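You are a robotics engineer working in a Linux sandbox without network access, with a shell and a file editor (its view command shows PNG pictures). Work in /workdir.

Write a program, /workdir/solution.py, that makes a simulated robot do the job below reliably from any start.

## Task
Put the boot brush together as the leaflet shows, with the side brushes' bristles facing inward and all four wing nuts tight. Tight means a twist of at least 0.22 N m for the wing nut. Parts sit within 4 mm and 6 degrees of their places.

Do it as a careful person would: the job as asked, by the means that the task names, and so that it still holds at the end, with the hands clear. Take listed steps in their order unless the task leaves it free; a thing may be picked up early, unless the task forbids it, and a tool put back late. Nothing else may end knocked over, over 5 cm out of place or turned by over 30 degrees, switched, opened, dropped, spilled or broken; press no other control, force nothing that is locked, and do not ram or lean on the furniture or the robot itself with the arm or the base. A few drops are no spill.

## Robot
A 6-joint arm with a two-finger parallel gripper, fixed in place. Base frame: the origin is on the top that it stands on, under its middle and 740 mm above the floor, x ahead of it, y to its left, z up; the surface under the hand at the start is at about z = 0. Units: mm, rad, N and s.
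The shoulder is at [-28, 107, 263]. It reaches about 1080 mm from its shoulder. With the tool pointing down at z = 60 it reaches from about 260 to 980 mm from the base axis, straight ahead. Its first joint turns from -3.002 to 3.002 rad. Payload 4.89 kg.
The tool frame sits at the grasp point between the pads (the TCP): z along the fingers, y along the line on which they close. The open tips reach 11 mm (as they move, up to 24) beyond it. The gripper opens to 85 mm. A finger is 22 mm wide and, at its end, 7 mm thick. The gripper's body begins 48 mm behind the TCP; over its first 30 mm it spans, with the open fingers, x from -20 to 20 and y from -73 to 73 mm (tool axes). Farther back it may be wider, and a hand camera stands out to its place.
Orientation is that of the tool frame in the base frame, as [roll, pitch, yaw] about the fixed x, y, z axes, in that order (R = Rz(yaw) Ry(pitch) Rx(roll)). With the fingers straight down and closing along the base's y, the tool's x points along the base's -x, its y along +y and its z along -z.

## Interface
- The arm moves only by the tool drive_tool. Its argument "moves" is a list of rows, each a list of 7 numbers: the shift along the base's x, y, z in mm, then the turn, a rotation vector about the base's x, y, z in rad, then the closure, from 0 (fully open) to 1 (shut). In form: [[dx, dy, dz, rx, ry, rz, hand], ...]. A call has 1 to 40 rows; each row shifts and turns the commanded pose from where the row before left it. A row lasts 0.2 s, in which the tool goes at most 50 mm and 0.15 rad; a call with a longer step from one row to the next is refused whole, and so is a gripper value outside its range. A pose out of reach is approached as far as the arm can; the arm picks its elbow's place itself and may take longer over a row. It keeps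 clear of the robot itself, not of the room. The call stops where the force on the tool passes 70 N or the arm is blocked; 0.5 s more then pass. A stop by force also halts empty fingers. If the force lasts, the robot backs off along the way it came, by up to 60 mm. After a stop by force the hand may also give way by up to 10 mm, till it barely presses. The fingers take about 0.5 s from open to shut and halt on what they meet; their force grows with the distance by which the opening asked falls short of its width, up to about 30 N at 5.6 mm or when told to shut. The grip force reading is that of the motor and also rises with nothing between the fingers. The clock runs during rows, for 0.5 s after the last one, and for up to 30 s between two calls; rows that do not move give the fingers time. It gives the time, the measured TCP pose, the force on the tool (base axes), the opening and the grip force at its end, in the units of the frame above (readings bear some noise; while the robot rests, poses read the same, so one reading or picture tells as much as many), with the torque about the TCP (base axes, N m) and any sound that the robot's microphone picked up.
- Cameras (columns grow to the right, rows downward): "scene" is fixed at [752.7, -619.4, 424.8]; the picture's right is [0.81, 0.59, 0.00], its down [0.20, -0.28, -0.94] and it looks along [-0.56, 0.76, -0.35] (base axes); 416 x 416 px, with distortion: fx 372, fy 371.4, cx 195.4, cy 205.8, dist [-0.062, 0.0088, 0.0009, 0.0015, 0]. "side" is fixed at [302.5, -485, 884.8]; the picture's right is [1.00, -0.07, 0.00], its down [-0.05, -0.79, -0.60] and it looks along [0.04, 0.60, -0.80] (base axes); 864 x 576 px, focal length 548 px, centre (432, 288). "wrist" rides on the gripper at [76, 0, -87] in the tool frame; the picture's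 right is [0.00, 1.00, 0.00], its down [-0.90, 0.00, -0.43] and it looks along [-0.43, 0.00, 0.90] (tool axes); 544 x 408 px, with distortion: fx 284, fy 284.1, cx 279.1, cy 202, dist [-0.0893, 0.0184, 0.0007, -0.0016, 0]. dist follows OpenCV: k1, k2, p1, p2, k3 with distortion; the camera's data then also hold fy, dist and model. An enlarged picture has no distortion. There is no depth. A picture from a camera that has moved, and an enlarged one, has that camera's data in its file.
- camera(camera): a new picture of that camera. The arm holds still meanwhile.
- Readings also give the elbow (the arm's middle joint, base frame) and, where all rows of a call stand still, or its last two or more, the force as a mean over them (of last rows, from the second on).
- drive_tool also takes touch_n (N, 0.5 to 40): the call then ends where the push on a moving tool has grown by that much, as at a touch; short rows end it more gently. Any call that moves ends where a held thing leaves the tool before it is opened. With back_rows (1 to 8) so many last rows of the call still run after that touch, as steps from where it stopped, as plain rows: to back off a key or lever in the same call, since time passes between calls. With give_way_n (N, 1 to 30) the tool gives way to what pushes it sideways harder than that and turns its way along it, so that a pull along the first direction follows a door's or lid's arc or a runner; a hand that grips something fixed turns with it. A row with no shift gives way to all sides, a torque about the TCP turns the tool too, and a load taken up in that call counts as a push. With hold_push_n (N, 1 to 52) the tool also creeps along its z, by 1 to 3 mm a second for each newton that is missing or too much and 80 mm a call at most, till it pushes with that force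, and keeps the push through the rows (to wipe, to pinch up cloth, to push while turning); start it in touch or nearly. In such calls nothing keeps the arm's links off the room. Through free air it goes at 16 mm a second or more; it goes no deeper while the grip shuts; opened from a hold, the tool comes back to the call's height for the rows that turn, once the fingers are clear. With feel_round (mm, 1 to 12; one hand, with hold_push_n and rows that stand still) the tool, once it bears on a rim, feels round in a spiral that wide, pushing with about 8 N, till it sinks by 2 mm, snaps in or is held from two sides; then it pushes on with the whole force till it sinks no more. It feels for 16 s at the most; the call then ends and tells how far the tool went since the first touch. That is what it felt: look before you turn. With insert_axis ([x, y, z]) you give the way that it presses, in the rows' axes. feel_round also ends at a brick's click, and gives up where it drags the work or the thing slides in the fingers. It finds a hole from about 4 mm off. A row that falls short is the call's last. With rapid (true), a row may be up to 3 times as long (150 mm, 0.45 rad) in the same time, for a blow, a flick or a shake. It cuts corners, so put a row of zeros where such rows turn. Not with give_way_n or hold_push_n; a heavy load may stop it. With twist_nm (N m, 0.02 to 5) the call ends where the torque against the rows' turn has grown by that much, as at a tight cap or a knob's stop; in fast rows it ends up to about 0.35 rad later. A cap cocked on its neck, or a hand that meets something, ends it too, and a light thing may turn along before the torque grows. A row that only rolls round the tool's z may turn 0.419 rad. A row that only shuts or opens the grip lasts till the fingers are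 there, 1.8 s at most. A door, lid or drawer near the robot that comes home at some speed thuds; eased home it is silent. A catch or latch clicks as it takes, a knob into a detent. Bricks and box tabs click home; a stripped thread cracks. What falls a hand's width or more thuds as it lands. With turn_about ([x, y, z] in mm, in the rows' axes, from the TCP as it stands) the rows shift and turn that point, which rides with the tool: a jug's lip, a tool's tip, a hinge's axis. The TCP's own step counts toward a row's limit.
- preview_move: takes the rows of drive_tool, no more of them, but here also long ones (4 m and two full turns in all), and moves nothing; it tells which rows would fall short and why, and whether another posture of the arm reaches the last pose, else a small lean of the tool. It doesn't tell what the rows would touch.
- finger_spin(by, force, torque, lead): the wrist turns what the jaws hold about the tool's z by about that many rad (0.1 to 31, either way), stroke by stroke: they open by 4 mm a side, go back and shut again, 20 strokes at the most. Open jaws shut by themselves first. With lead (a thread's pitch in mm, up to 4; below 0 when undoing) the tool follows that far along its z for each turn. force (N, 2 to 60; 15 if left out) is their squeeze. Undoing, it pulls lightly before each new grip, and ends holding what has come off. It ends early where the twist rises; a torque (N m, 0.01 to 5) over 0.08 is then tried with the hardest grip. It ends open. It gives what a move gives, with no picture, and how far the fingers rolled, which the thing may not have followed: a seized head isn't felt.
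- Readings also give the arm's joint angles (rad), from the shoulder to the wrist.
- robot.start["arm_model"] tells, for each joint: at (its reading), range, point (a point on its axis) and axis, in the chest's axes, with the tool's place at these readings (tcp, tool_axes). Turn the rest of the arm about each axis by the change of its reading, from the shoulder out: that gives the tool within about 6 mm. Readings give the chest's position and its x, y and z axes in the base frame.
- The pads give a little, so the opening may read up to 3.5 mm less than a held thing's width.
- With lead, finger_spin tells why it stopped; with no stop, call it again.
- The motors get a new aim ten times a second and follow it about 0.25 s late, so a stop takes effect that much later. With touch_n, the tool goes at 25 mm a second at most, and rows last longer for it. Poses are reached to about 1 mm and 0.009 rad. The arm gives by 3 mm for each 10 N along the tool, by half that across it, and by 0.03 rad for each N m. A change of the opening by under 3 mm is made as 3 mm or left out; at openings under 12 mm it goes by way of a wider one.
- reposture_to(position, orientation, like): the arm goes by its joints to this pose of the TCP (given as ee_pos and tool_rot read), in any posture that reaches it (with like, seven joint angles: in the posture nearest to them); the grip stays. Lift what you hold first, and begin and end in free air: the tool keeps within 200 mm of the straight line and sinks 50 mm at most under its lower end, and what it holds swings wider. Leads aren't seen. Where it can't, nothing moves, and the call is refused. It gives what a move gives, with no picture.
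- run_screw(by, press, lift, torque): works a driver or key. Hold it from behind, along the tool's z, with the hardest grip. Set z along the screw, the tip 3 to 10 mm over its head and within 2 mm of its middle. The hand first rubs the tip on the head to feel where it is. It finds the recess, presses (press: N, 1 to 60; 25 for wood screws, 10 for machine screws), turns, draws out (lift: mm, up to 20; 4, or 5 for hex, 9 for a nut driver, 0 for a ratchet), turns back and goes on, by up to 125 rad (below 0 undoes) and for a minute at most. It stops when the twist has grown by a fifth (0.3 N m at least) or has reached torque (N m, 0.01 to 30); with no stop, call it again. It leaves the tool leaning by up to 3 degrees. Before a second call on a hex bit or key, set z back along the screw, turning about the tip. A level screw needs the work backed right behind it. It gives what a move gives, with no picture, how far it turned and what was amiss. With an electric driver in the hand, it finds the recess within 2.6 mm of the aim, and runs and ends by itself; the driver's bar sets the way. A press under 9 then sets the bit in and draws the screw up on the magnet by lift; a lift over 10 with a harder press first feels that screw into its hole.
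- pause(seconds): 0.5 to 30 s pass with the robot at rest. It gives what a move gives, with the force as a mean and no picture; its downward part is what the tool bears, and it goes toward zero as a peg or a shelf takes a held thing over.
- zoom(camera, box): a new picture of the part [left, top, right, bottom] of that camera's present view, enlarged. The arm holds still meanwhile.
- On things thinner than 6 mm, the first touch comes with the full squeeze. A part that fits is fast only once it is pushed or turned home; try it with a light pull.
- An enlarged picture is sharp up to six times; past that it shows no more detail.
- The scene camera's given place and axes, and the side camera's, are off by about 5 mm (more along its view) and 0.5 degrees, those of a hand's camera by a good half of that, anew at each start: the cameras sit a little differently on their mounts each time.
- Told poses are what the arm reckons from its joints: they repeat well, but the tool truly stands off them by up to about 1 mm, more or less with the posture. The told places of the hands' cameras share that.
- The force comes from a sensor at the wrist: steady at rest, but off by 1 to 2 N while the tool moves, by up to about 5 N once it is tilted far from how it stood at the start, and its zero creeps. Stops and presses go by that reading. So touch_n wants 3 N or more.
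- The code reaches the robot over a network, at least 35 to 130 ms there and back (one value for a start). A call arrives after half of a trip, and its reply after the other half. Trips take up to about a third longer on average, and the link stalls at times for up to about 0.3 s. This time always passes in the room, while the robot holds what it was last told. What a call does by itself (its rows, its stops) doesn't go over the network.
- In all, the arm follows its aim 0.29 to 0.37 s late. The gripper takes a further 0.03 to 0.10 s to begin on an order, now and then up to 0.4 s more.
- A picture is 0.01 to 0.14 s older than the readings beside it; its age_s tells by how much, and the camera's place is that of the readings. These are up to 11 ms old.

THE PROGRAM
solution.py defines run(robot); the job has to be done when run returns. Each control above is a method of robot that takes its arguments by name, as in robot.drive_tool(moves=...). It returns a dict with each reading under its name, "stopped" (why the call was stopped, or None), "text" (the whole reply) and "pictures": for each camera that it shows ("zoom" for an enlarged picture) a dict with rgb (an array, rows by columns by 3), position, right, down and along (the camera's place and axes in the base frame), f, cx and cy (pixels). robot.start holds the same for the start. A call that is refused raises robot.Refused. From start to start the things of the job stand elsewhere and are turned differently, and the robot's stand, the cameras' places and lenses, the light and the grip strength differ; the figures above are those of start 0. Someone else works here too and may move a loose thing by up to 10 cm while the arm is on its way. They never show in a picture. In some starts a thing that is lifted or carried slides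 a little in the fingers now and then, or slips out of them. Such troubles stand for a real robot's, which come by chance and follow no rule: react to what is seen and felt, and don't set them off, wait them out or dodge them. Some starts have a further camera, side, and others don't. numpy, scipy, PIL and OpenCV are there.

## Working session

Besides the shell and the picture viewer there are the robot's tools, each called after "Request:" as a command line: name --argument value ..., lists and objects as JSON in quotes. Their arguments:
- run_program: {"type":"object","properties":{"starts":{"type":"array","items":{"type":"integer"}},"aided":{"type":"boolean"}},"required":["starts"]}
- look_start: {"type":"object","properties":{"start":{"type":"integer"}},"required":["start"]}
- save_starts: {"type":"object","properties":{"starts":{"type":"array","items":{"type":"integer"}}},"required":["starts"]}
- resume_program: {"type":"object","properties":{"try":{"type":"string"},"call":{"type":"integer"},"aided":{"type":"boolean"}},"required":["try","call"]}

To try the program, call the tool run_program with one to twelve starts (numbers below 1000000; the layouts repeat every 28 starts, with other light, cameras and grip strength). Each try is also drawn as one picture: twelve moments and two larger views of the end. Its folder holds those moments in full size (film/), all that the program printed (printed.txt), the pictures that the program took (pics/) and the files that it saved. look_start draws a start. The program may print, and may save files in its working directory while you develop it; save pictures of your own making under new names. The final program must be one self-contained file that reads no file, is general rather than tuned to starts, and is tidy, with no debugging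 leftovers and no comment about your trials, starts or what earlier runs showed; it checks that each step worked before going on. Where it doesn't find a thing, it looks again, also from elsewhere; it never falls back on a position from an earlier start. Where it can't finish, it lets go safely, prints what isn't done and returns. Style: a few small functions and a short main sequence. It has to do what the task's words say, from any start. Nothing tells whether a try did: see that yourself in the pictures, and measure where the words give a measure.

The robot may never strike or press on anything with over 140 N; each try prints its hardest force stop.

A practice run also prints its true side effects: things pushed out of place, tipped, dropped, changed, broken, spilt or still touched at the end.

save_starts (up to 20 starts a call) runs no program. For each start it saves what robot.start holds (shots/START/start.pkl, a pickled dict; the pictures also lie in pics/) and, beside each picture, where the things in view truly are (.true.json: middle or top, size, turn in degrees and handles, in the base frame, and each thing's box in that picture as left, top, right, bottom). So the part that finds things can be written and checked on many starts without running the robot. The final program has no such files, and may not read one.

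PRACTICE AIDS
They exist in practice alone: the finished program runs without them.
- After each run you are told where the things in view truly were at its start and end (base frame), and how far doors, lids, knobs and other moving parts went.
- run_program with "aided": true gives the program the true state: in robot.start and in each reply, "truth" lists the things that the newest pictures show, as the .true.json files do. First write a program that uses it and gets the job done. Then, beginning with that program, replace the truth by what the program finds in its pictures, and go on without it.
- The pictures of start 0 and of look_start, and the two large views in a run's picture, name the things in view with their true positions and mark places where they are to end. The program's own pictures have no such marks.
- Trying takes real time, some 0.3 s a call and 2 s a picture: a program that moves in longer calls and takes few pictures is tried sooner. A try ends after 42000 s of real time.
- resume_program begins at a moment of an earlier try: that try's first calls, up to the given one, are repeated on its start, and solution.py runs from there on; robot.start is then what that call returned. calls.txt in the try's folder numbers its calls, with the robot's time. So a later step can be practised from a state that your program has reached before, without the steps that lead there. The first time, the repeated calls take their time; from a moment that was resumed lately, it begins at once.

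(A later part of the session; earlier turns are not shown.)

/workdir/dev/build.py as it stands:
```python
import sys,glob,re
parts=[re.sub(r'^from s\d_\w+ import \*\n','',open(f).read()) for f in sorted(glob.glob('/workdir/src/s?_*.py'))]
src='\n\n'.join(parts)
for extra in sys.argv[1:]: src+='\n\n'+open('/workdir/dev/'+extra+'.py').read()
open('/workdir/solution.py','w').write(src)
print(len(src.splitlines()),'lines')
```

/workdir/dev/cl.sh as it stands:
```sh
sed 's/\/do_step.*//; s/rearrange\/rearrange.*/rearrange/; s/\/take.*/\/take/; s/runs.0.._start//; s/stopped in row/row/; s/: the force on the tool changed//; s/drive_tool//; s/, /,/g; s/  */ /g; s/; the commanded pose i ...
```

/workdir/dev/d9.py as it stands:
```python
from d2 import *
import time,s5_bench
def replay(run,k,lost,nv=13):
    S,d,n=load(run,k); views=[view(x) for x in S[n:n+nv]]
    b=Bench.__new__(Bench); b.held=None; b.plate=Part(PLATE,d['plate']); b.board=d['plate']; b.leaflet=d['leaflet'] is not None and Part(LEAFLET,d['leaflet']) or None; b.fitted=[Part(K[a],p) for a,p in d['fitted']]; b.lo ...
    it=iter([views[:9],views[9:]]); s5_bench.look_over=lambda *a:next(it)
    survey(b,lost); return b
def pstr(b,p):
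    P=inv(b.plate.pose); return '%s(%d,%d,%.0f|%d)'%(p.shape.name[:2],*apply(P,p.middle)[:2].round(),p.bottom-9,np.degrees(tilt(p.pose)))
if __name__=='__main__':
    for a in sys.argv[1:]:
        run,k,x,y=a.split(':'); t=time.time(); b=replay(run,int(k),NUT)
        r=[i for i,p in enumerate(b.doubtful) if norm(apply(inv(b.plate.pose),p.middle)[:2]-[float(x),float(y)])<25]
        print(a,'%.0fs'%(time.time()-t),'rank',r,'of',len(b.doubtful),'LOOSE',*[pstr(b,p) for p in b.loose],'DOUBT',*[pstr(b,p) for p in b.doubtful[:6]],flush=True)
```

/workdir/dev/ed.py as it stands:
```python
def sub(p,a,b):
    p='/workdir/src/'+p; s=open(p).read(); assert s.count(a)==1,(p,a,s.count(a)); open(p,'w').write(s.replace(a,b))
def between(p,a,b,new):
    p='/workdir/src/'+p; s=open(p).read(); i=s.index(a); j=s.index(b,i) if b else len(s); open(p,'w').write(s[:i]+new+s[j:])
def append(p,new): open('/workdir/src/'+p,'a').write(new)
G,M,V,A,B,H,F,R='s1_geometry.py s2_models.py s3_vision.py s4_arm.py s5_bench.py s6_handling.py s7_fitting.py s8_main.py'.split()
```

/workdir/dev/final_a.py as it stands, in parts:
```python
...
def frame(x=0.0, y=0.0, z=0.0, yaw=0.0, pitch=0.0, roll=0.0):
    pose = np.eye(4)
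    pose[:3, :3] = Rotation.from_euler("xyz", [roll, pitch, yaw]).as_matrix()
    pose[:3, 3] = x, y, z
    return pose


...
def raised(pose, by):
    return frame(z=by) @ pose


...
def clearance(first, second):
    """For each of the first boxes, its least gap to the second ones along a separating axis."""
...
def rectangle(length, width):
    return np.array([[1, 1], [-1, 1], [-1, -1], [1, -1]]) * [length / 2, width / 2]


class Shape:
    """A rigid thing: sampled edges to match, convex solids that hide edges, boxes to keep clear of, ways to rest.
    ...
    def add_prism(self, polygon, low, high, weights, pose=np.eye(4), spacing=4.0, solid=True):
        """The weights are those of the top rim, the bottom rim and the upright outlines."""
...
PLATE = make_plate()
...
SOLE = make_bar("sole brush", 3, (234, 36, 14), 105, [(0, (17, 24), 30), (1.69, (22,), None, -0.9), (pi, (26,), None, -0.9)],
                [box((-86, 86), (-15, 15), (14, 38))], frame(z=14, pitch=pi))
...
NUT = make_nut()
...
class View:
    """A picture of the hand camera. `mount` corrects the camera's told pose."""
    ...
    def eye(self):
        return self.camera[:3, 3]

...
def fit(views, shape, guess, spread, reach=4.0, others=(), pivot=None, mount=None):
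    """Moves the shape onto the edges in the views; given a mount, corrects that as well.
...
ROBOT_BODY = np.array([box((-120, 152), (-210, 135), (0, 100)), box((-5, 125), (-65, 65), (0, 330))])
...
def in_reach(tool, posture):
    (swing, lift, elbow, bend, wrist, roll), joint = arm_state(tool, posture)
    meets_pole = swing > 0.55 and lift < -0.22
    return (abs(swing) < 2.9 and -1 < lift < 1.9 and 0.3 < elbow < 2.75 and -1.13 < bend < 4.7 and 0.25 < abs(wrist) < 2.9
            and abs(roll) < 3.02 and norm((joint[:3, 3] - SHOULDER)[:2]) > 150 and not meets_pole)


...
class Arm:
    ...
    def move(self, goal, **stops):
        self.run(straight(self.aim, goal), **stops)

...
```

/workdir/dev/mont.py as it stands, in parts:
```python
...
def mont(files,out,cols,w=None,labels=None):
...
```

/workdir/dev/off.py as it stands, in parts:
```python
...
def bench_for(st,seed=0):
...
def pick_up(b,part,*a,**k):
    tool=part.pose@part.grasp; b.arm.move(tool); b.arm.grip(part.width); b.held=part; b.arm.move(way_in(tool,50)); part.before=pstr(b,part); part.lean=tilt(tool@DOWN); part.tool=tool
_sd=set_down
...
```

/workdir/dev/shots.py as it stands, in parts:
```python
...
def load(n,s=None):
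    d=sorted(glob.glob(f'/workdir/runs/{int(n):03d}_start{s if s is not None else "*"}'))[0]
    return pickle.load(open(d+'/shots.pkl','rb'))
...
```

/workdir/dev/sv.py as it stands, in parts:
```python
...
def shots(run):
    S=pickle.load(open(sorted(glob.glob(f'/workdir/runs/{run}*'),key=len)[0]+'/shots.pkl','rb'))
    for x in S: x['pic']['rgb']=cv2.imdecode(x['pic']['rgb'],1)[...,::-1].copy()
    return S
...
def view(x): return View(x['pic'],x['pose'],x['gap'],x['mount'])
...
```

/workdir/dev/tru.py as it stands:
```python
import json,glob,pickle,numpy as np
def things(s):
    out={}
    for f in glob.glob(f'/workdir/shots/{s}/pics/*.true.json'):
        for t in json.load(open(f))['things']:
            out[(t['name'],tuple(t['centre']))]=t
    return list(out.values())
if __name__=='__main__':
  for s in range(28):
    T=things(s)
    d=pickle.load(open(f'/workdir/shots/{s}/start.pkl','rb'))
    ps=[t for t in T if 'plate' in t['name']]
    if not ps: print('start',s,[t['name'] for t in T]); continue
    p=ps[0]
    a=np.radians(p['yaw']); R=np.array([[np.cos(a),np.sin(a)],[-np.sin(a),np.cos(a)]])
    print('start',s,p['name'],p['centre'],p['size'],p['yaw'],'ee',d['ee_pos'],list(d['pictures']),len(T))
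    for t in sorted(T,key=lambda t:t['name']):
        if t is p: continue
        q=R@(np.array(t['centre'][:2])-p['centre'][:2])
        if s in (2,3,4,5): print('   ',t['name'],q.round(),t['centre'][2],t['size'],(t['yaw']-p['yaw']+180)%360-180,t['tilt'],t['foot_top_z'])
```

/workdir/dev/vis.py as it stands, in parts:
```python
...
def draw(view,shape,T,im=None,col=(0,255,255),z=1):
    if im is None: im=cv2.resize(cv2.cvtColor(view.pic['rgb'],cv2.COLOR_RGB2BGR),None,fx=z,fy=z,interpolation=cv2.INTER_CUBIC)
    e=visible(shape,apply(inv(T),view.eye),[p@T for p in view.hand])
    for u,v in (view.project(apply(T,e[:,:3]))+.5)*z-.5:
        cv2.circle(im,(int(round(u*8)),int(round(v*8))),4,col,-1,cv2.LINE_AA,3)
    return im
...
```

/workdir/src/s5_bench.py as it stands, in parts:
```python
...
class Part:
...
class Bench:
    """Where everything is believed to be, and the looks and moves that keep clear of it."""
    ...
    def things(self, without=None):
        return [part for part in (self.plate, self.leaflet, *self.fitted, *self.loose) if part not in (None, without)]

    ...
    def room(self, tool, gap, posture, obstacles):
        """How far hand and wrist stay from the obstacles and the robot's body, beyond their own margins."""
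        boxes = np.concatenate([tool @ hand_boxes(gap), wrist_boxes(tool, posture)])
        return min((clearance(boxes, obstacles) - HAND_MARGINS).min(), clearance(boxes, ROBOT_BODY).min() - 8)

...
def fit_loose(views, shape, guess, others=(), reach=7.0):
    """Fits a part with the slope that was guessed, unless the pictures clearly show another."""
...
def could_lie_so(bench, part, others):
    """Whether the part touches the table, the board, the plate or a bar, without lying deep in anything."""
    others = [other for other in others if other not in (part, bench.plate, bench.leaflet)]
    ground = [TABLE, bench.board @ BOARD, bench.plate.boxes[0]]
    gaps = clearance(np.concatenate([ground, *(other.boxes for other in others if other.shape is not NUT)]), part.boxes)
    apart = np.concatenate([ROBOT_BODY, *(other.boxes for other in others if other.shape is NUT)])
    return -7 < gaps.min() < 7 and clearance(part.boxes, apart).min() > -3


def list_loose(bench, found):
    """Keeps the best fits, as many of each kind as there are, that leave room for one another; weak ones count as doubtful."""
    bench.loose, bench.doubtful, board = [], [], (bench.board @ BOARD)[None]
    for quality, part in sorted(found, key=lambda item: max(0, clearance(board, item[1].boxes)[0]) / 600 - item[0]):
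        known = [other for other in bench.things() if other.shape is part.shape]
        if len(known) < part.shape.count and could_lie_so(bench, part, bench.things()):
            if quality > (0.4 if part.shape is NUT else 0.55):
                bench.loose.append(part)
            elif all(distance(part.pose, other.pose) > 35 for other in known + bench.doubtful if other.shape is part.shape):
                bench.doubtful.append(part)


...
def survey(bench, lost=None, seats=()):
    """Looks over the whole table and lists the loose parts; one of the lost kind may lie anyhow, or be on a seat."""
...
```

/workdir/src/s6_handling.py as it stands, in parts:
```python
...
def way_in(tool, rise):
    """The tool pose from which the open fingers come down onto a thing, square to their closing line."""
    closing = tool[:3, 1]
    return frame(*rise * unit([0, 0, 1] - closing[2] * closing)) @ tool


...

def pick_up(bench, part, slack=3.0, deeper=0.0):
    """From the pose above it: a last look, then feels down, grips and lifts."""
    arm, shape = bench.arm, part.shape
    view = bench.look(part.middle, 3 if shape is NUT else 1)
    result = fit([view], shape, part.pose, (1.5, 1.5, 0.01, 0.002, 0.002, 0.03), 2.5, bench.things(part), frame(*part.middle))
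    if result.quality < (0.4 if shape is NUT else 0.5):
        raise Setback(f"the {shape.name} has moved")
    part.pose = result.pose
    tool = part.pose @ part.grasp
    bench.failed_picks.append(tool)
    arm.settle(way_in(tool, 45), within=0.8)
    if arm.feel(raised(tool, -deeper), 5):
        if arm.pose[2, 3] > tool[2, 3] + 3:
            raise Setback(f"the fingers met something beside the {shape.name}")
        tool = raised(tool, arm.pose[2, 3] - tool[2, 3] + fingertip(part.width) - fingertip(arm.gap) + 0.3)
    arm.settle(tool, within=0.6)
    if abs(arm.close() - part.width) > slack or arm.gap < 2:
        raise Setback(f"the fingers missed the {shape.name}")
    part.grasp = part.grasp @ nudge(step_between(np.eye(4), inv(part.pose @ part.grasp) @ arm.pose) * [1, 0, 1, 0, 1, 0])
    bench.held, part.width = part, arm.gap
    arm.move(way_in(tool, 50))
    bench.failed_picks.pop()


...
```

Request:
run_program --starts '[130,132,135,137,113,118,119]'

```text
start 130: the program ran to its end; ended at 1440 s after 943 calls; force stops 0; side effects: none; picture: runs/026_start130/film.png
truly, at the start (base frame, mm): mud scraper bar middle [116.0, -296.0, 20.0], turned 110.0 degrees; sole brush middle [247.0, -70.0, 28.0], turned -90.0 degrees; sole brush middle [233.0, 175.0, 28.0], turned -90.0 degrees; sole brush middle [252.0, -322.0, 28.0], turned -90.0 degrees; spacer rail middle [425.0, 120.0, 24.0], turned -90.0 degrees; side brush middle [425.0, 200.0, 32.0], turned -90.0 degrees; top bar middle [462.0, 268.0, 15.0], turned -102.0 degrees; spacer rail middle [425.0, -260.0, 24.0], turned -90.0 degrees; side brush middle [425.0, -340.0, 32.0], turned 90.0 degrees; top bar middle [425.0, -420.0, 15.0], turned -90.0 degrees; wing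 nut middle [321.0, 262.0, 18.0], turned -2.0 degrees; wing nut middle [305.0, 230.0, 19.0], turned 0.0 degrees; wing nut middle [305.0, 175.0, 19.0], turned 0.0 degrees; wing nut middle [305.0, 120.0, 19.0], turned 0.0 degrees; boot brush leaflet middle [627.0, -73.0, 133.0], turned -89.0 degrees; boot brush plate middle [395.0, -70.0, 67.0], turned -90.0 degrees
truly, at the end (base frame, mm): mud scraper bar middle [323.0, -71.0, 37.0], turned 90.0 degrees; sole brush middle [411.0, -71.0, 36.0], turned 90.0 degrees; sole brush middle [362.0, -70.0, 36.0], turned 90.0 degrees; sole brush middle [459.0, -70.0, 36.0], turned -90.0 degrees; spacer rail middle [411.0, 34.0, 46.0], turned -90.0 degrees; side brush middle [411.0, 20.0, 83.0], turned -90.0 degrees; top bar middle [411.0, 35.0, 112.0], turned 90.0 degrees; spacer rail middle [411.0, -175.0, 46.0], turned -90.0 degrees; side brush middle [411.0, -161.0, 83.0], turned 90.0 degrees; top bar middle [411.0, -175.0, 112.0], turned -90.0 degrees; wing nut middle [459.0, -175.0, 128.0], turned 148.0 degrees; wing nut middle [363.0, -175.0, 128.0], turned 121.0 degrees; wing nut middle [458.0, 35.0, 128.0], turned 177.0 degrees; wing nut middle [362.0, 35.0, 128.0], turned -29.0 degrees; boot brush plate middle [396.0, -70.0, 67.0], turned -90.0 degrees; blue work board middle [355.0, -70.0, 5.0], turned -90.0 degrees
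Setback: the sole brush has moved
The boot brush is assembled.

start 132: the program ran to its end; ended at 1702 s after 1127 calls; force stops 0; side effects: none; picture: runs/026_start132/film.png
truly, at the start (base frame, mm): mud scraper bar middle [347.0, -173.0, 20.0], turned -75.0 degrees; sole brush middle [224.0, 125.0, 28.0], turned -45.0 degrees; sole brush middle [41.0, 288.0, 28.0], turned -45.0 degrees; sole brush middle [421.0, -73.0, 28.0], turned 127.0 degrees; spacer rail middle [216.0, 385.0, 24.0], turned -45.0 degrees; side brush middle [159.0, 442.0, 32.0], turned -45.0 degrees; top bar middle [103.0, 498.0, 15.0], turned -45.0 degrees; spacer rail middle [478.0, 124.0, 24.0], turned 147.0 degrees; side brush middle [541.0, 60.0, 32.0], turned 135.0 degrees; top bar middle [598.0, 3.0, 15.0], turned -45.0 degrees; wing nut middle [-50.0, 283.0, 9.0], turned -66.0 degrees; wing nut middle [14.0, 432.0, 18.0], turned -151.0 degrees; wing nut middle [92.0, 339.0, 19.0], turned 45.0 degrees; wing nut middle [131.0, 300.0, 19.0], turned 45.0 degrees; boot brush plate middle [329.0, 230.0, 67.0], turned -45.0 degrees; boot brush leaflet middle [491.0, 392.0, 133.0], turned -45.0 degrees
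truly, at the end (base frame, mm): mud scraper bar middle [277.0, 179.0, 37.0], turned 135.0 degrees; sole brush middle [339.0, 241.0, 36.0], turned -45.0 degrees; sole brush middle [372.0, 275.0, 36.0], turned -45.0 degrees; sole brush middle [306.0, 206.0, 36.0], turned -45.0 degrees; spacer rail middle [265.0, 315.0, 46.0], turned -45.0 degrees; side brush middle [275.0, 305.0, 83.0], turned -45.0 degrees; top bar middle [265.0, 315.0, 112.0], turned -45.0 degrees; spacer rail middle [413.0, 167.0, 46.0], turned 135.0 degrees; side brush middle [404.0, 178.0, 83.0], turned 135.0 degrees; top bar middle [414.0, 167.0, 112.0], turned -45.0 degrees; wing nut middle [380.0, 133.0, 128.0], turned -169.0 degrees; wing nut middle [447.0, 201.0, 128.0], turned -169.0 degrees; wing nut middle [299.0, 349.0, 128.0], turned -132.0 degrees; wing nut middle [231.0, 281.0, 128.0], turned 45.0 degrees; boot brush plate middle [329.0, 230.0, 67.0], turned -45.0 degrees; blue work board middle [300.0, 202.0, 5.0], turned -45.0 degrees
Setback: the spacer rail has moved
Setback: the side brush has slid in the fingers
The boot brush is assembled.

start 135: the program ran to its end; ended at 1396 s after 876 calls; force stops 0; side effects: none; picture: runs/026_start135/film.png
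truly, at the start (base frame, mm): mud scraper bar middle [456.0, -25.0, 29.0], turned -45.0 degrees; sole brush middle [224.0, 125.0, 28.0], turned -45.0 degrees; sole brush middle [41.0, 288.0, 28.0], turned -45.0 degrees; sole brush middle [310.0, -131.0, 19.0], turned -46.0 degrees; spacer rail middle [216.0, 385.0, 24.0], turned -45.0 degrees; side brush middle [159.0, 442.0, 32.0], turned -45.0 degrees; top bar middle [132.0, 514.0, 15.0], turned -44.0 degrees; spacer rail middle [484.0, 117.0, 24.0], turned -45.0 degrees; side brush middle [552.0, 67.0, 32.0], turned -52.0 degrees; top bar middle [598.0, 4.0, 15.0], turned -45.0 degrees; wing nut middle [29.0, 419.0, 18.0], turned -31.0 degrees; wing nut middle [53.0, 378.0, 19.0], turned 45.0 degrees; wing nut middle [93.0, 356.0, 18.0], turned 89.0 degrees; wing nut middle [131.0, 301.0, 19.0], turned 45.0 degrees; boot brush leaflet middle [592.0, 310.0, 133.0], turned -48.0 degrees; boot brush plate middle [329.0, 230.0, 67.0], turned -45.0 degrees
truly, at the end (base frame, mm): mud scraper bar middle [277.0, 179.0, 37.0], turned -45.0 degrees; sole brush middle [338.0, 241.0, 36.0], turned 135.0 degrees; sole brush middle [372.0, 275.0, 36.0], turned -45.0 degrees; sole brush middle [305.0, 206.0, 36.0], turned 135.0 degrees; spacer rail middle [264.0, 315.0, 46.0], turned -45.0 degrees; side brush middle [275.0, 304.0, 83.0], turned -45.0 degrees; top bar middle [265.0, 316.0, 112.0], turned -45.0 degrees; spacer rail middle [414.0, 167.0, 46.0], turned -45.0 degrees; side brush middle [403.0, 178.0, 83.0], turned 135.0 degrees; top bar middle [414.0, 167.0, 112.0], turned -45.0 degrees; wing nut middle [447.0, 201.0, 128.0], turned -166.0 degrees; wing nut middle [298.0, 349.0, 128.0], turned -135.0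 degrees; wing nut middle [379.0, 133.0, 128.0], turned -164.0 degrees; wing nut middle [230.0, 281.0, 128.0], turned 42.0 degrees; boot brush plate middle [328.0, 230.0, 67.0], turned -45.0 degrees; blue work board middle [300.0, 202.0, 5.0], turned -45.0 degrees
The boot brush is assembled.

start 137: the program ran to its end; ended at 1372 s after 872 calls; force stops 0; side effects: none; picture: runs/026_start137/film.png
truly, at the start (base frame, mm): mud scraper bar middle [491.0, -60.0, 29.0], turned -45.0 degrees; sole brush middle [260.0, 90.0, 28.0], turned -45.0 degrees; sole brush middle [76.0, 253.0, 28.0], turned -45.0 degrees; sole brush middle [424.0, -192.0, 26.0], turned -155.0 degrees; spacer rail middle [251.0, 350.0, 24.0], turned -45.0 degrees; side brush middle [239.0, 464.0, 32.0], turned -42.0 degrees; top bar middle [120.0, 462.0, 15.0], turned 121.0 degrees; spacer rail middle [520.0, 81.0, 24.0], turned -45.0 degrees; side brush middle [605.0, 45.0, 32.0], turned -34.0 degrees; top bar middle [617.0, -50.0, 15.0], turned -37.0 degrees; wing nut middle [50.0, 382.0, 19.0], turned 45.0 degrees; wing nut middle [173.0, 391.0, 18.0], turned -24.0 degrees; wing nut middle [93.0, 342.0, 18.0], turned 133.0 degrees; wing nut middle [166.0, 265.0, 19.0], turned 45.0 degrees; boot brush plate middle [364.0, 194.0, 67.0], turned -45.0 degrees; boot brush leaflet middle [527.0, 357.0, 133.0], turned -45.0 degrees
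truly, at the end (base frame, mm): mud scraper bar middle [313.0, 143.0, 37.0], turned 135.0 degrees; sole brush middle [375.0, 205.0, 36.0], turned -45.0 degrees; sole brush middle [409.0, 239.0, 36.0], turned -45.0 degrees; sole brush middle [341.0, 171.0, 36.0], turned 135.0 degrees; spacer rail middle [301.0, 280.0, 46.0], turned -45.0 degrees; side brush middle [313.0, 269.0, 83.0], turned -45.0 degrees; top bar middle [301.0, 280.0, 112.0], turned 135.0 degrees; spacer rail middle [450.0, 131.0, 46.0], turned -45.0 degrees; side brush middle [440.0, 142.0, 83.0], turned 135.0 degrees; top bar middle [449.0, 131.0, 112.0], turned -45.0 degrees; wing nut middle [335.0, 313.0, 128.0], turned -141.0 degrees; wing nut middle [415.0, 97.0, 128.0], turned 167.0 degrees; wing nut middle [483.0, 165.0, 128.0], turned -172.0 degrees; wing nut middle [267.0, 246.0, 128.0], turned 16.0 degrees; boot brush plate middle [364.0, 195.0, 67.0], turned -45.0 degrees; blue work board middle [335.0, 166.0, 5.0], turned -45.0 degrees
The boot brush is assembled.

start 113: the program ran to its end; ended at 1493 s after 936 calls; force stops 0; side effects: none; picture: runs/026_start113/film.png
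truly, at the start (base frame, mm): mud scraper bar middle [395.0, -34.0, 29.0], turned -26.0 degrees; sole brush middle [224.0, 125.0, 28.0], turned -45.0 degrees; sole brush middle [41.0, 288.0, 28.0], turned -45.0 degrees; sole brush middle [347.0, -114.0, 23.0], turned -53.0 degrees; spacer rail middle [216.0, 385.0, 24.0], turned -45.0 degrees; side brush middle [163.0, 459.0, 32.0], turned 144.0 degrees; top bar middle [103.0, 498.0, 15.0], turned -45.0 degrees; spacer rail middle [484.0, 117.0, 24.0], turned -45.0 degrees; side brush middle [582.0, 93.0, 32.0], turned 129.0 degrees; top bar middle [665.0, 25.0, 15.0], turned -47.0 degrees; wing nut middle [52.0, 374.0, 18.0], turned 143.0 degrees; wing nut middle [-63.0, 315.0, 8.0], turned -146.0 degrees; wing nut middle [92.0, 339.0, 19.0], turned 45.0 degrees; wing nut middle [131.0, 300.0, 19.0], turned 45.0 degrees; boot brush plate middle [329.0, 230.0, 67.0], turned -45.0 degrees; boot brush leaflet middle [494.0, 396.0, 133.0], turned -47.0 degrees
truly, at the end (base frame, mm): mud scraper bar middle [278.0, 179.0, 37.0], turned 135.0 degrees; sole brush middle [340.0, 241.0, 36.0], turned -45.0 degrees; sole brush middle [373.0, 274.0, 36.0], turned 135.0 degrees; sole brush middle [305.0, 207.0, 36.0], turned 135.0 degrees; spacer rail middle [265.0, 314.0, 46.0], turned -45.0 degrees; side brush middle [276.0, 304.0, 83.0], turned -45.0 degrees; top bar middle [265.0, 315.0, 112.0], turned -45.0 degrees; spacer rail middle [414.0, 167.0, 46.0], turned -45.0 degrees; side brush middle [404.0, 177.0, 83.0], turned 134.0 degrees; top bar middle [414.0, 167.0, 112.0], turned -45.0 degrees; wing nut middle [380.0, 133.0, 128.0], turned -167.0 degrees; wing nut middle [448.0, 200.0, 128.0], turned -170.0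 degrees; wing nut middle [299.0, 349.0, 128.0], turned -140.0 degrees; wing nut middle [231.0, 281.0, 128.0], turned 45.0 degrees; boot brush plate middle [329.0, 230.0, 67.0], turned -45.0 degrees; blue work board middle [300.0, 202.0, 5.0], turned -45.0 degrees
The boot brush is assembled.

start 118: the program ran to its end; ended at 1082 s after 505 calls; force stops 0; side effects: none; picture: runs/026_start118/film.png
truly, at the start (base frame, mm): mud scraper bar middle [239.0, -393.0, 29.0], turned 88.0 degrees; sole brush middle [247.0, -70.0, 28.0], turned -90.0 degrees; sole brush middle [233.0, 175.0, 28.0], turned -90.0 degrees; sole brush middle [152.0, -311.0, 24.0], turned -67.0 degrees; spacer rail middle [425.0, 120.0, 24.0], turned -90.0 degrees; side brush middle [425.0, 200.0, 32.0], turned -90.0 degrees; top bar middle [425.0, 280.0, 15.0], turned -90.0 degrees; spacer rail middle [425.0, -260.0, 24.0], turned -90.0 degrees; side brush middle [520.0, -328.0, 31.0], turned 84.0 degrees; top bar middle [458.0, -428.0, 15.0], turned -99.0 degrees; wing nut middle [290.0, 306.0, 18.0], turned 122.0 degrees; wing nut middle [319.0, 246.0, 18.0], turned 175.0 degrees; wing nut middle [281.0, 176.0, 18.0], turned -87.0 degrees; wing nut middle [305.0, 120.0, 19.0], turned 0.0 degrees
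truly, at the end (base frame, mm): mud scraper bar middle [239.0, -393.0, 29.0], turned 88.0 degrees; sole brush middle [410.0, -71.0, 36.0], turned 90.0 degrees; sole brush middle [458.0, -70.0, 36.0], turned -90.0 degrees; sole brush middle [152.0, -311.0, 24.0], turned -67.0 degrees; spacer rail middle [425.0, 120.0, 24.0], turned -90.0 degrees; side brush middle [425.0, 200.0, 32.0], turned -90.0 degrees; top bar middle [425.0, 280.0, 15.0], turned -90.0 degrees; spacer rail middle [425.0, -260.0, 24.0], turned -90.0 degrees; side brush middle [520.0, -328.0, 30.0], turned 84.0 degrees; top bar middle [458.0, -428.0, 15.0], turned -99.0 degrees; wing nut middle [292.0, 304.0, 17.0], turned 122.0 degrees; wing nut middle [321.0, 245.0, 17.0], turned 175.0 degrees; wing nut middle [281.0, 174.0, 17.0], turned -87.0 degrees; wing nut middle [305.0, 120.0, 19.0], turned 0.0 degrees; boot brush leaflet middle [625.0, -70.0, 133.0], turned -90.0 degrees; boot brush plate middle [395.0, -70.0, 67.0], turned -90.0 degrees
Setback: no sole brush can be taken
Setback: the sole brush has moved
Setback: no sole brush can be taken
Setback: the sole brush has moved
Setback: the sole brush has moved
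Setback: no sole brush can be taken
Setback: no sole brush can be taken
Not done; still to be fitted: sole brush, spacer rail, spacer rail, side brush, side brush, top bar, top bar, wing nut, wing nut, wing nut, wing nut, mud scraper bar.

start 119: the program ran to its end; ended at 1690 s after 1148 calls; force stops 0; side effects: none; picture: runs/026_start119/film.png
truly, at the start (base frame, mm): mud scraper bar middle [456.0, -25.0, 29.0], turned -45.0 degrees; sole brush middle [224.0, 125.0, 28.0], turned -45.0 degrees; sole brush middle [41.0, 288.0, 28.0], turned -45.0 degrees; sole brush middle [367.0, -104.0, 26.0], turned 115.0 degrees; spacer rail middle [216.0, 385.0, 24.0], turned -45.0 degrees; side brush middle [159.0, 442.0, 32.0], turned -45.0 degrees; top bar middle [103.0, 498.0, 15.0], turned -45.0 degrees; spacer rail middle [484.0, 117.0, 24.0], turned -45.0 degrees; side brush middle [541.0, 60.0, 32.0], turned 135.0 degrees; top bar middle [598.0, 3.0, 15.0], turned -45.0 degrees; wing nut middle [-1.0, 430.0, 18.0], turned -144.0 degrees; wing nut middle [50.0, 398.0, 18.0], turned 69.0 degrees; wing nut middle [92.0, 339.0, 19.0], turned 45.0 degrees; wing nut middle [153.0, 299.0, 18.0], turned -179.0 degrees; boot brush plate middle [329.0, 230.0, 67.0], turned -45.0 degrees; blue work board middle [301.0, 201.0, 5.0], turned -45.0 degrees
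truly, at the end (base frame, mm): mud scraper bar middle [279.0, 178.0, 37.0], turned -45.0 degrees; sole brush middle [340.0, 241.0, 36.0], turned 135.0 degrees; sole brush middle [373.0, 274.0, 36.0], turned 135.0 degrees; sole brush middle [306.0, 207.0, 36.0], turned -45.0 degrees; spacer rail middle [266.0, 313.0, 46.0], turned -45.0 degrees; side brush middle [276.0, 303.0, 83.0], turned -45.0 degrees; top bar middle [266.0, 315.0, 112.0], turned -45.0 degrees; spacer rail middle [414.0, 166.0, 46.0], turned -45.0 degrees; side brush middle [403.0, 177.0, 83.0], turned 135.0 degrees; top bar middle [415.0, 166.0, 112.0], turned -45.0 degrees; wing nut middle [448.0, 200.0, 128.0], turned -167.0 degrees; wing nut middle [380.0, 132.0, 128.0], turned -164.0 degrees; wing nut middle [232.0, 281.0, 128.0], turned -136.0 degrees; wing nut middle [300.0, 349.0, 128.0], turned -137.0 degrees; boot brush plate middle [329.0, 230.0, 67.0], turned -45.0 degrees; blue work board middle [301.0, 201.0, 5.0], turned -45.0 degrees
Setback: a move ended early (stopped in row 2: the held thing left the tool; the commanded pose is now the measured one)
The boot brush is assembled.
```

```bash
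cd /workdir; ls runs/026_start118 runs/026_start118/pics | head -20; ls runs/026_start118/pics | wc -l; cat runs/026_start118/pics/$(ls runs/026_start118/pics | grep json | tail -1) | head -c 700; grep -c . runs/026_start118/calls.txt; ls runs | grep "start6$\|start34$"
```

```text
runs/026_start118:
calls.txt
film
film.png
pics
printed.txt
solution.py

runs/026_start118/pics:
000_scene.json
000_scene.png
000_side.json
000_side.png
000_wrist.json
000_wrist.png
001_wrist.json
001_wrist.png
005_wrist.json
005_wrist.png
009_wrist.json
290
{"position": [510.6, -99.4, 267.8], "right": [-0.0046, 1.0, 0.0046], "down": [0.9639, 0.0032, 0.2661], "along": [0.2661, 0.0057, -0.9639], "f": 284.0, "cx": 279.1, "cy": 202.0, "fy": 284.1, "dist": [-0.0893, 0.0184, 0.0007, -0.0016, 0], "model": "radial", "age_s": 0.033}505
007_start6
014_start6
015_start6
016_start6
```

View /workdir/runs/026_start118/film.png

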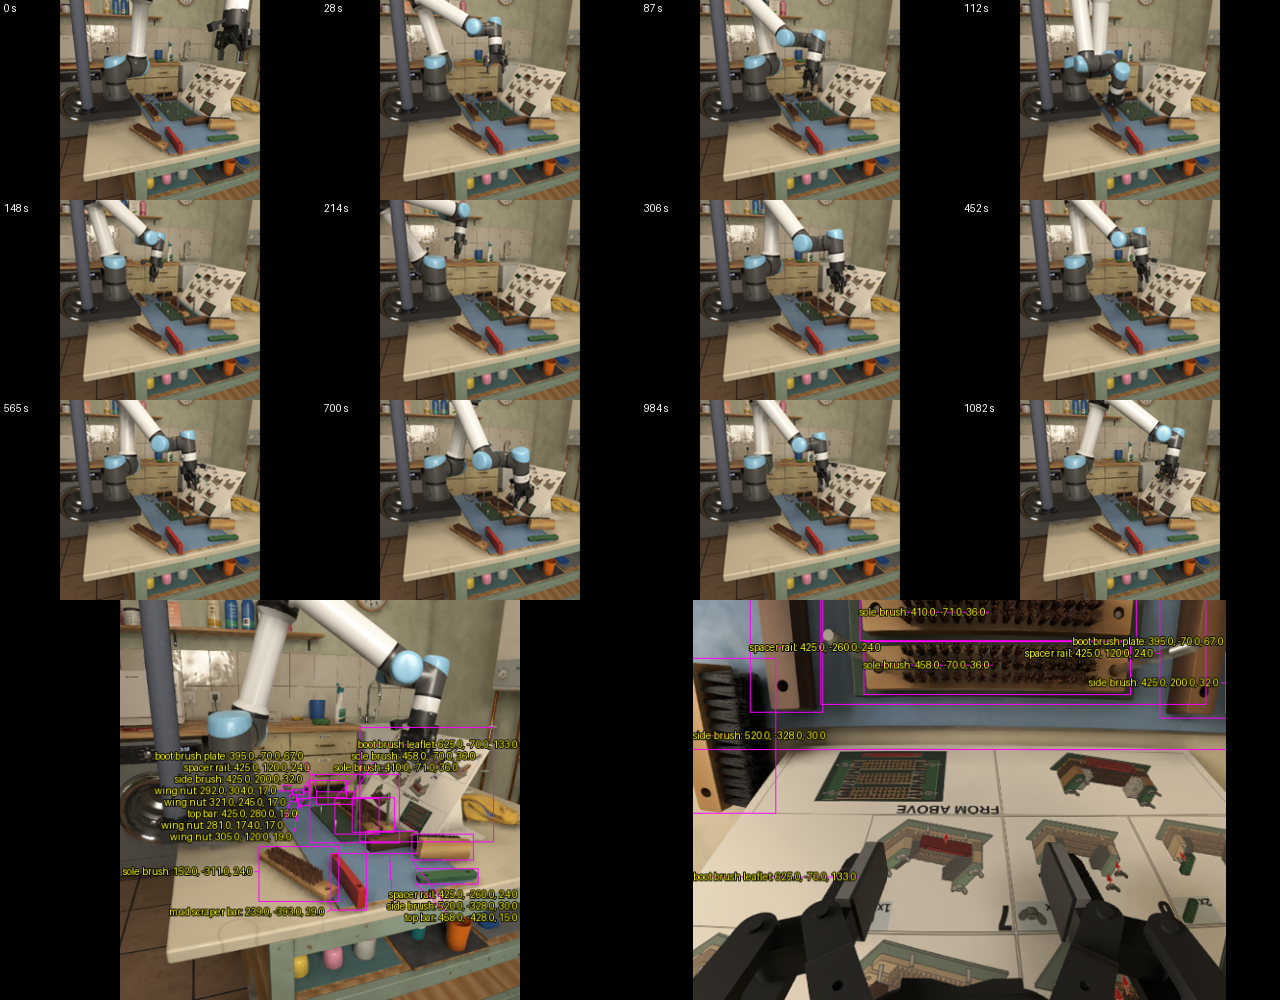

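```bash
cd /workdir/dev; cat > lp.py <<'E'
from d9 import *
import json,os,s5_bench
S0=shots('022_start37'); v=view(S0[0]); CAM=inv(v.tool)@v.told; del S0
def pics(run):
    out=[]
    for f in sorted(glob.glob(f'/workdir/runs/{run}/pics/*.json'),key=lambda f:int(os.path.basename(f).split('_')[0])):
        if 'scene' in f or 'side' in f or 'true' in f: continue
        p=json.load(open(f)); p['file']=f[:-4]+'png'; p['n']=int(os.path.basename(f).split('_')[0]); out.append(p)
    return out
def pview(p,mount=np.eye(4),gap=60):
    p=dict(p,rgb=cv2.imread(p['file'])[...,::-1].copy()); T=np.eye(4); T[:3]=np.c_[p['right'],p['down'],p['along'],p['position']]
    return View(p,T@inv(CAM),gap,mount)
def start(run,x,y,a):
    P=pics(run); k=2
    b=Bench.__new__(Bench); b.held=b.leaflet=None; b.fitted=[]; b.loose=[]; b.doubtful=[]
    vs=[pview(p,gap=85) for p in P[2:7]]; r=fit(vs,PLATE,frame(x,y,9,np.radians(a)),(8,8,.3,.001,.001,.02),9,mount=np.eye(4))
    b.plate=Part(PLATE,r.pose); b.board=r.pose; b.mount=r.mount; return P,b
def resurvey(b,views,lost=None):
    it=iter([views[:9],views[9:]]); s5_bench.look_over=lambda *a:next(it); survey(b,lost)
FOUND=[]; ll=s5_bench.list_loose
def spy(b,found): FOUND[:]=found; ll(b,found)
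s5_bench.list_loose=spy
E
cat > d17.py <<'E'
from lp import *
P,b=start('026_start118',395,-70,-90)
print([(i,p['n'],np.round(p['position']).astype(int).tolist()) for i,p in enumerate(P[:42])])
views=[pview(p,b.mount,85) for p in P[7:16]]; resurvey(b,views)
print('LOOSE',*[pstr(b,p) for p in b.loose]); print(*['%.2f%s%s'%(q,pstr(b,p),'' if could_lie_so(b,p,[]) else 'X') for q,p in sorted(FOUND,key=lambda r:-r[0]) if p.shape is SOLE])
g=frame(152,-311,5,np.radians(-67)); q,p=fit_loose(views,SOLE,g); print(q,pstr(b,p),could_lie_so(b,p,b.things()),clearance(p.boxes,ROBOT_BODY))
mont([draw(v,[(x.shape,x.pose) for x in b.loose]) for v in (views[3],views[6],views[7],views[8])],'/workdir/dev/m.png',2,w=544)
E
python3 d17.py
```

```text
[(0, 0, [336, -448, 434]), (1, 1, [336, -448, 434]), (2, 5, [356, 73, 564]), (3, 9, [401, -69, 339]), (4, 12, [401, -30, 339]), (5, 16, [400, -70, 339]), (6, 20, [399, -109, 339]), (7, 23, [485, 220, 410]), (8, 27, [325, 220, 409]), (9, 30, [165, 220, 410]), (10, 34, [245, -70, 409]), (11, 37, [425, -70, 409]), (12, 41, [484, -360, 410]), (13, 44, [325, -359, 409]), (14, 47, [165, -360, 409]), (15, 51, [35, -339, 410]), (16, 55, [226, -30, 264]), (17, 59, [267, -110, 264]), (18, 65, [247, -54, 214]), (19, 94, [363, -85, 297]), (20, 107, [410, -87, 234]), (21, 110, [212, 216, 265]), (22, 113, [252, 135, 265]), (23, 119, [232, 132, 210]), (24, 134, [412, -113, 293]), (25, 147, [456, -113, 227]), (26, 150, [130, -316, 265]), (27, 154, [200, -372, 264]), (28, 161, [486, 220, 412]), (29, 164, [326, 221, 411]), (30, 167, [166, 220, 412]), (31, 171, [245, -69, 412]), (32, 174, [426, -69, 412]), (33, 177, [485, -360, 412]), (34, 180, [325, -359, 411]), (35, 184, [166, -360, 411]), (36, 187, [36, -340, 412]), (37, 190, [338, 36, 350]), (38, 194, [481, 34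, 350]), (39, 197, [338, -175, 350]), (40, 200, [481, -175, 350]), (41, 204, [489, -108, 265])]
LOOSE mu(323,-156,-1|0) si(260,124,-9|6) sp(190,30,-1|0) sp(-190,30,-1|0) si(-271,30,-0|0) to(358,63,-0|0) so(0,-148,-0|0) to(-350,30,-0|0) so(-245,-162,-0|0) wi(-190,-90,-1|0) wi(-246,-112,1|93) wi(-315,-76,-2|84) wi(-376,-106,0|87)
0.81so(0,-148,-0|0) 0.75so(-245,-162,-0|0) 0.64so(241,-243,-8|3)X 0.53so(-28,-148,-0|0) 0.47so(-218,-162,-0|0) 0.46so(34,-148,-1|0) 0.43so(-261,-162,0|0) 0.40so(-112,-151,-1|0) 0.39so(-199,-162,-1|0) 0.34so(227,-249,-2|0)X 0.29so(274,-231,-1|0) 0.25so(-21,-108,-10|0)X 0.24so(-12,-110,-2|0)
0.6361379956436775 so(241,-243,-8|3) False [-13.18574217  16.48182482]
```

View /workdir/dev/m.png

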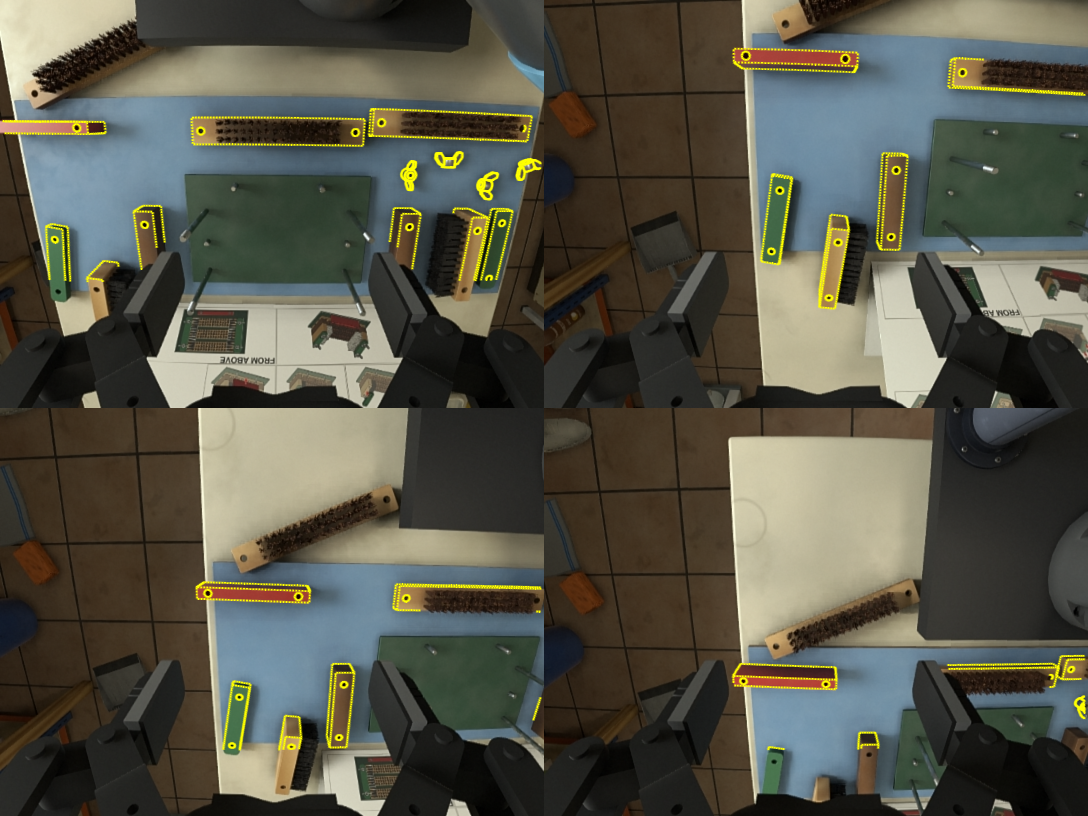

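```bash
cd /workdir/dev; grep -A7 "INSPECT sole(24[01]" ../runs/016_start6/log.txt | sh cl.sh 170 | head -10; cat > d18.py <<'E'
from lp import *
P,b=start('026_start118',395,-70,-90)
views=[pview(p,b.mount,85) for p in P[7:16]]
sl=Shape('slab',[]).add_prism(rectangle(272,345)+[16,-37.5],50,100,(1,1,1))
g=Part(SOLE,fit_loose(views,SOLE,frame(152,-311,5,np.radians(-67)))[1].pose)
mont([draw(v,[(sl,np.eye(4)),(SOLE,g.pose)]) for v in (views[2],views[3],views[7],views[8],pview(P[26],b.mount,40))],'/workdir/dev/m.png',3,w=544)
from off import bench_for,ROBOT_BODY as RB,clearance as cl,pstr as ps
for st in range(28):
    x=bench_for(st); c=[(round(float(cl(p.boxes,RB).min())),ps(x,p)) for p in x.loose if cl(p.boxes,RB).min()<25]
    if c: print(st,c)
E
python3 d18.py
```

```text
5 [(13, 'sole(-245,-162|0|0)')]
6 [(-14, 'sole(241,-243|22|0)')]
14 [(23, 'sole(-245,-162|0|0)')]
17 [(12, 'sole(-245,-162|0|0)'), (21, 'wing(-329,-217|-146|89)')]
18 [(13, 'mud (226,-279|-160|0)')]
22 [(23, 'sole(-245,-162|0|0)')]
24 [(23, 'sole(-245,-162|0|0)')]
25 [(23, 'sole(-245,-162|0|0)')]
```

View /workdir/dev/m.png

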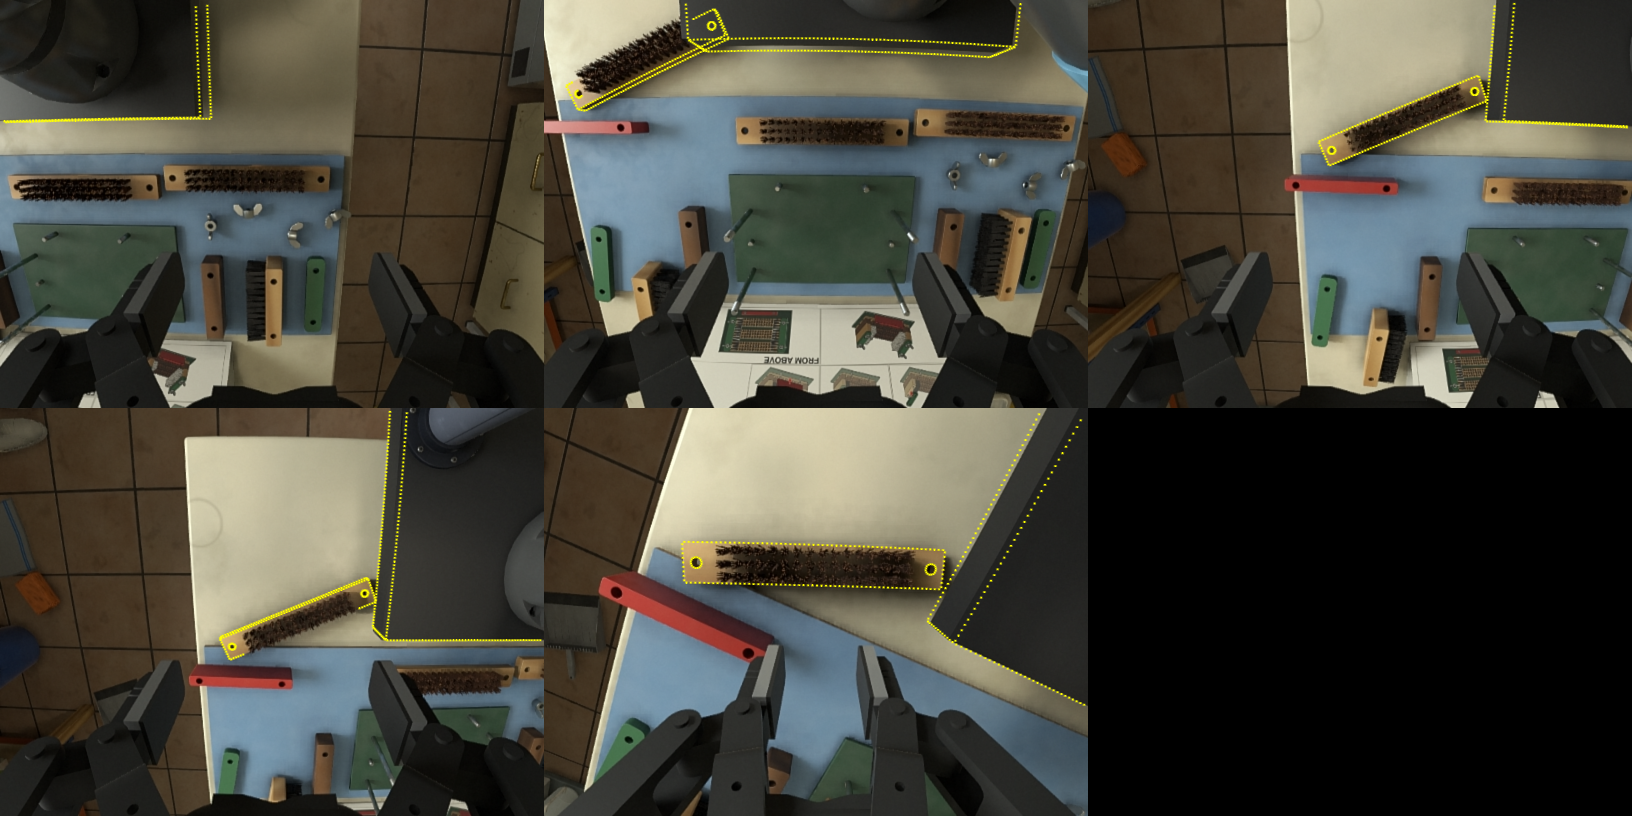

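```bash
cd /workdir; python3 - <<'E'
import sys; sys.path.insert(0,'dev')
from ed import *
between(B,"    apart = np.concatenate([ROBOT_BODY","def list_loose",'''    return (-7 < gaps.min() < 7 and clearance(ROBOT_BODY, frame(*part.middle)[None]).min() > 8
            and all(clearance(part.boxes, other.boxes).min() > -3 for other in others if other.shape is NUT))


''')
sub(H,"def pick_up(bench, part,",'''def lift(bench, tool):
    """Lifts the held part; one that reaches under the slab of the robot's stand is first drawn out by the shortest way."""
    arm, part, low = bench.arm, bench.held, raised(tool, 12)
    if clearance(part.boxes, ROBOT_BODY).min() < 5:
        obstacles = bench.obstacles(part)
        for length, turn in product(range(8, 81, 4), range(8)):
            shift = frame(length * np.cos(turn * pi / 4), length * np.sin(turn * pi / 4))
            boxes = raised(shift @ part.boxes, 12)
            if (clearance(boxes, ROBOT_BODY).min() > 10 and clearance(boxes, obstacles).min() > 3
                    and in_reach(shift @ low, arm.posture) and bench.room(shift @ low, arm.gap, arm.posture, obstacles) > 0):
                arm.move(low)
                arm.move(shift @ low, touch_n=15)
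                tool = shift @ tool
                break
    arm.move(way_in(tool, 50))


def pick_up(bench, part,''')
sub(H,"    bench.held, part.width = part, arm.gap\n    arm.move(way_in(tool, 50))\n","    bench.held, part.width = part, arm.gap\n    lift(bench, tool)\n")
E
python3 dev/build.py; cd dev; sed -i "s/b.held=part; b.arm.move(way_in(tool,50));/b.held=part; lift(b,tool); SH=(b.arm.aim-way_in(tool,50))[:3,3]; norm(SH)>1 and EV.append('shift %s'%SH);/" off.py; python3 off.py 6 | cut -c1-400; python3 d17.py | tail -3 | cut -c1-330
```

```text
1339 lines
6 3s flips 1 sole(0,-148|0|0) lean 0.6; shift [  0. -24.   0.]; wing(-246,-113|2|89) l0.2>wing(-242,-47|145|0); wing(-315,-76|-95|89) l0.1>wing(-282,-102|145|0); wing(-376,-106|-148|89) l0.1>wing(-322,-102|124|0)
LOOSE mu(323,-156,-1|0) si(260,124,-9|6) sp(190,30,-1|0) sp(-190,30,-1|0) si(-271,30,-0|0) to(358,63,-0|0) so(0,-148,-0|0) to(-350,30,-0|0) so(-245,-162,-0|0) wi(-190,-90,-1|0) wi(-246,-112,1|93) wi(-315,-76,-2|84) so(241,-243,-8|3) wi(-376,-106,0|87)
0.81so(0,-148,-0|0) 0.75so(-245,-162,-0|0) 0.64so(241,-243,-8|3) 0.53so(-28,-148,-0|0) 0.47so(-218,-162,-0|0) 0.46so(34,-148,-1|0) 0.43so(-261,-162,0|0) 0.40so(-112,-151,-1|0) 0.39so(-199,-162,-1|0) 0.34so(227,-249,-2|0) 0.29so(274,-231,-1|0) 0.25so(-21,-108,-10|0)X 0.24so(-12,-110,-2|0)
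0.6361379956436775 so(241,-243,-8|3) False [-13.18574217  16.48182482]
```

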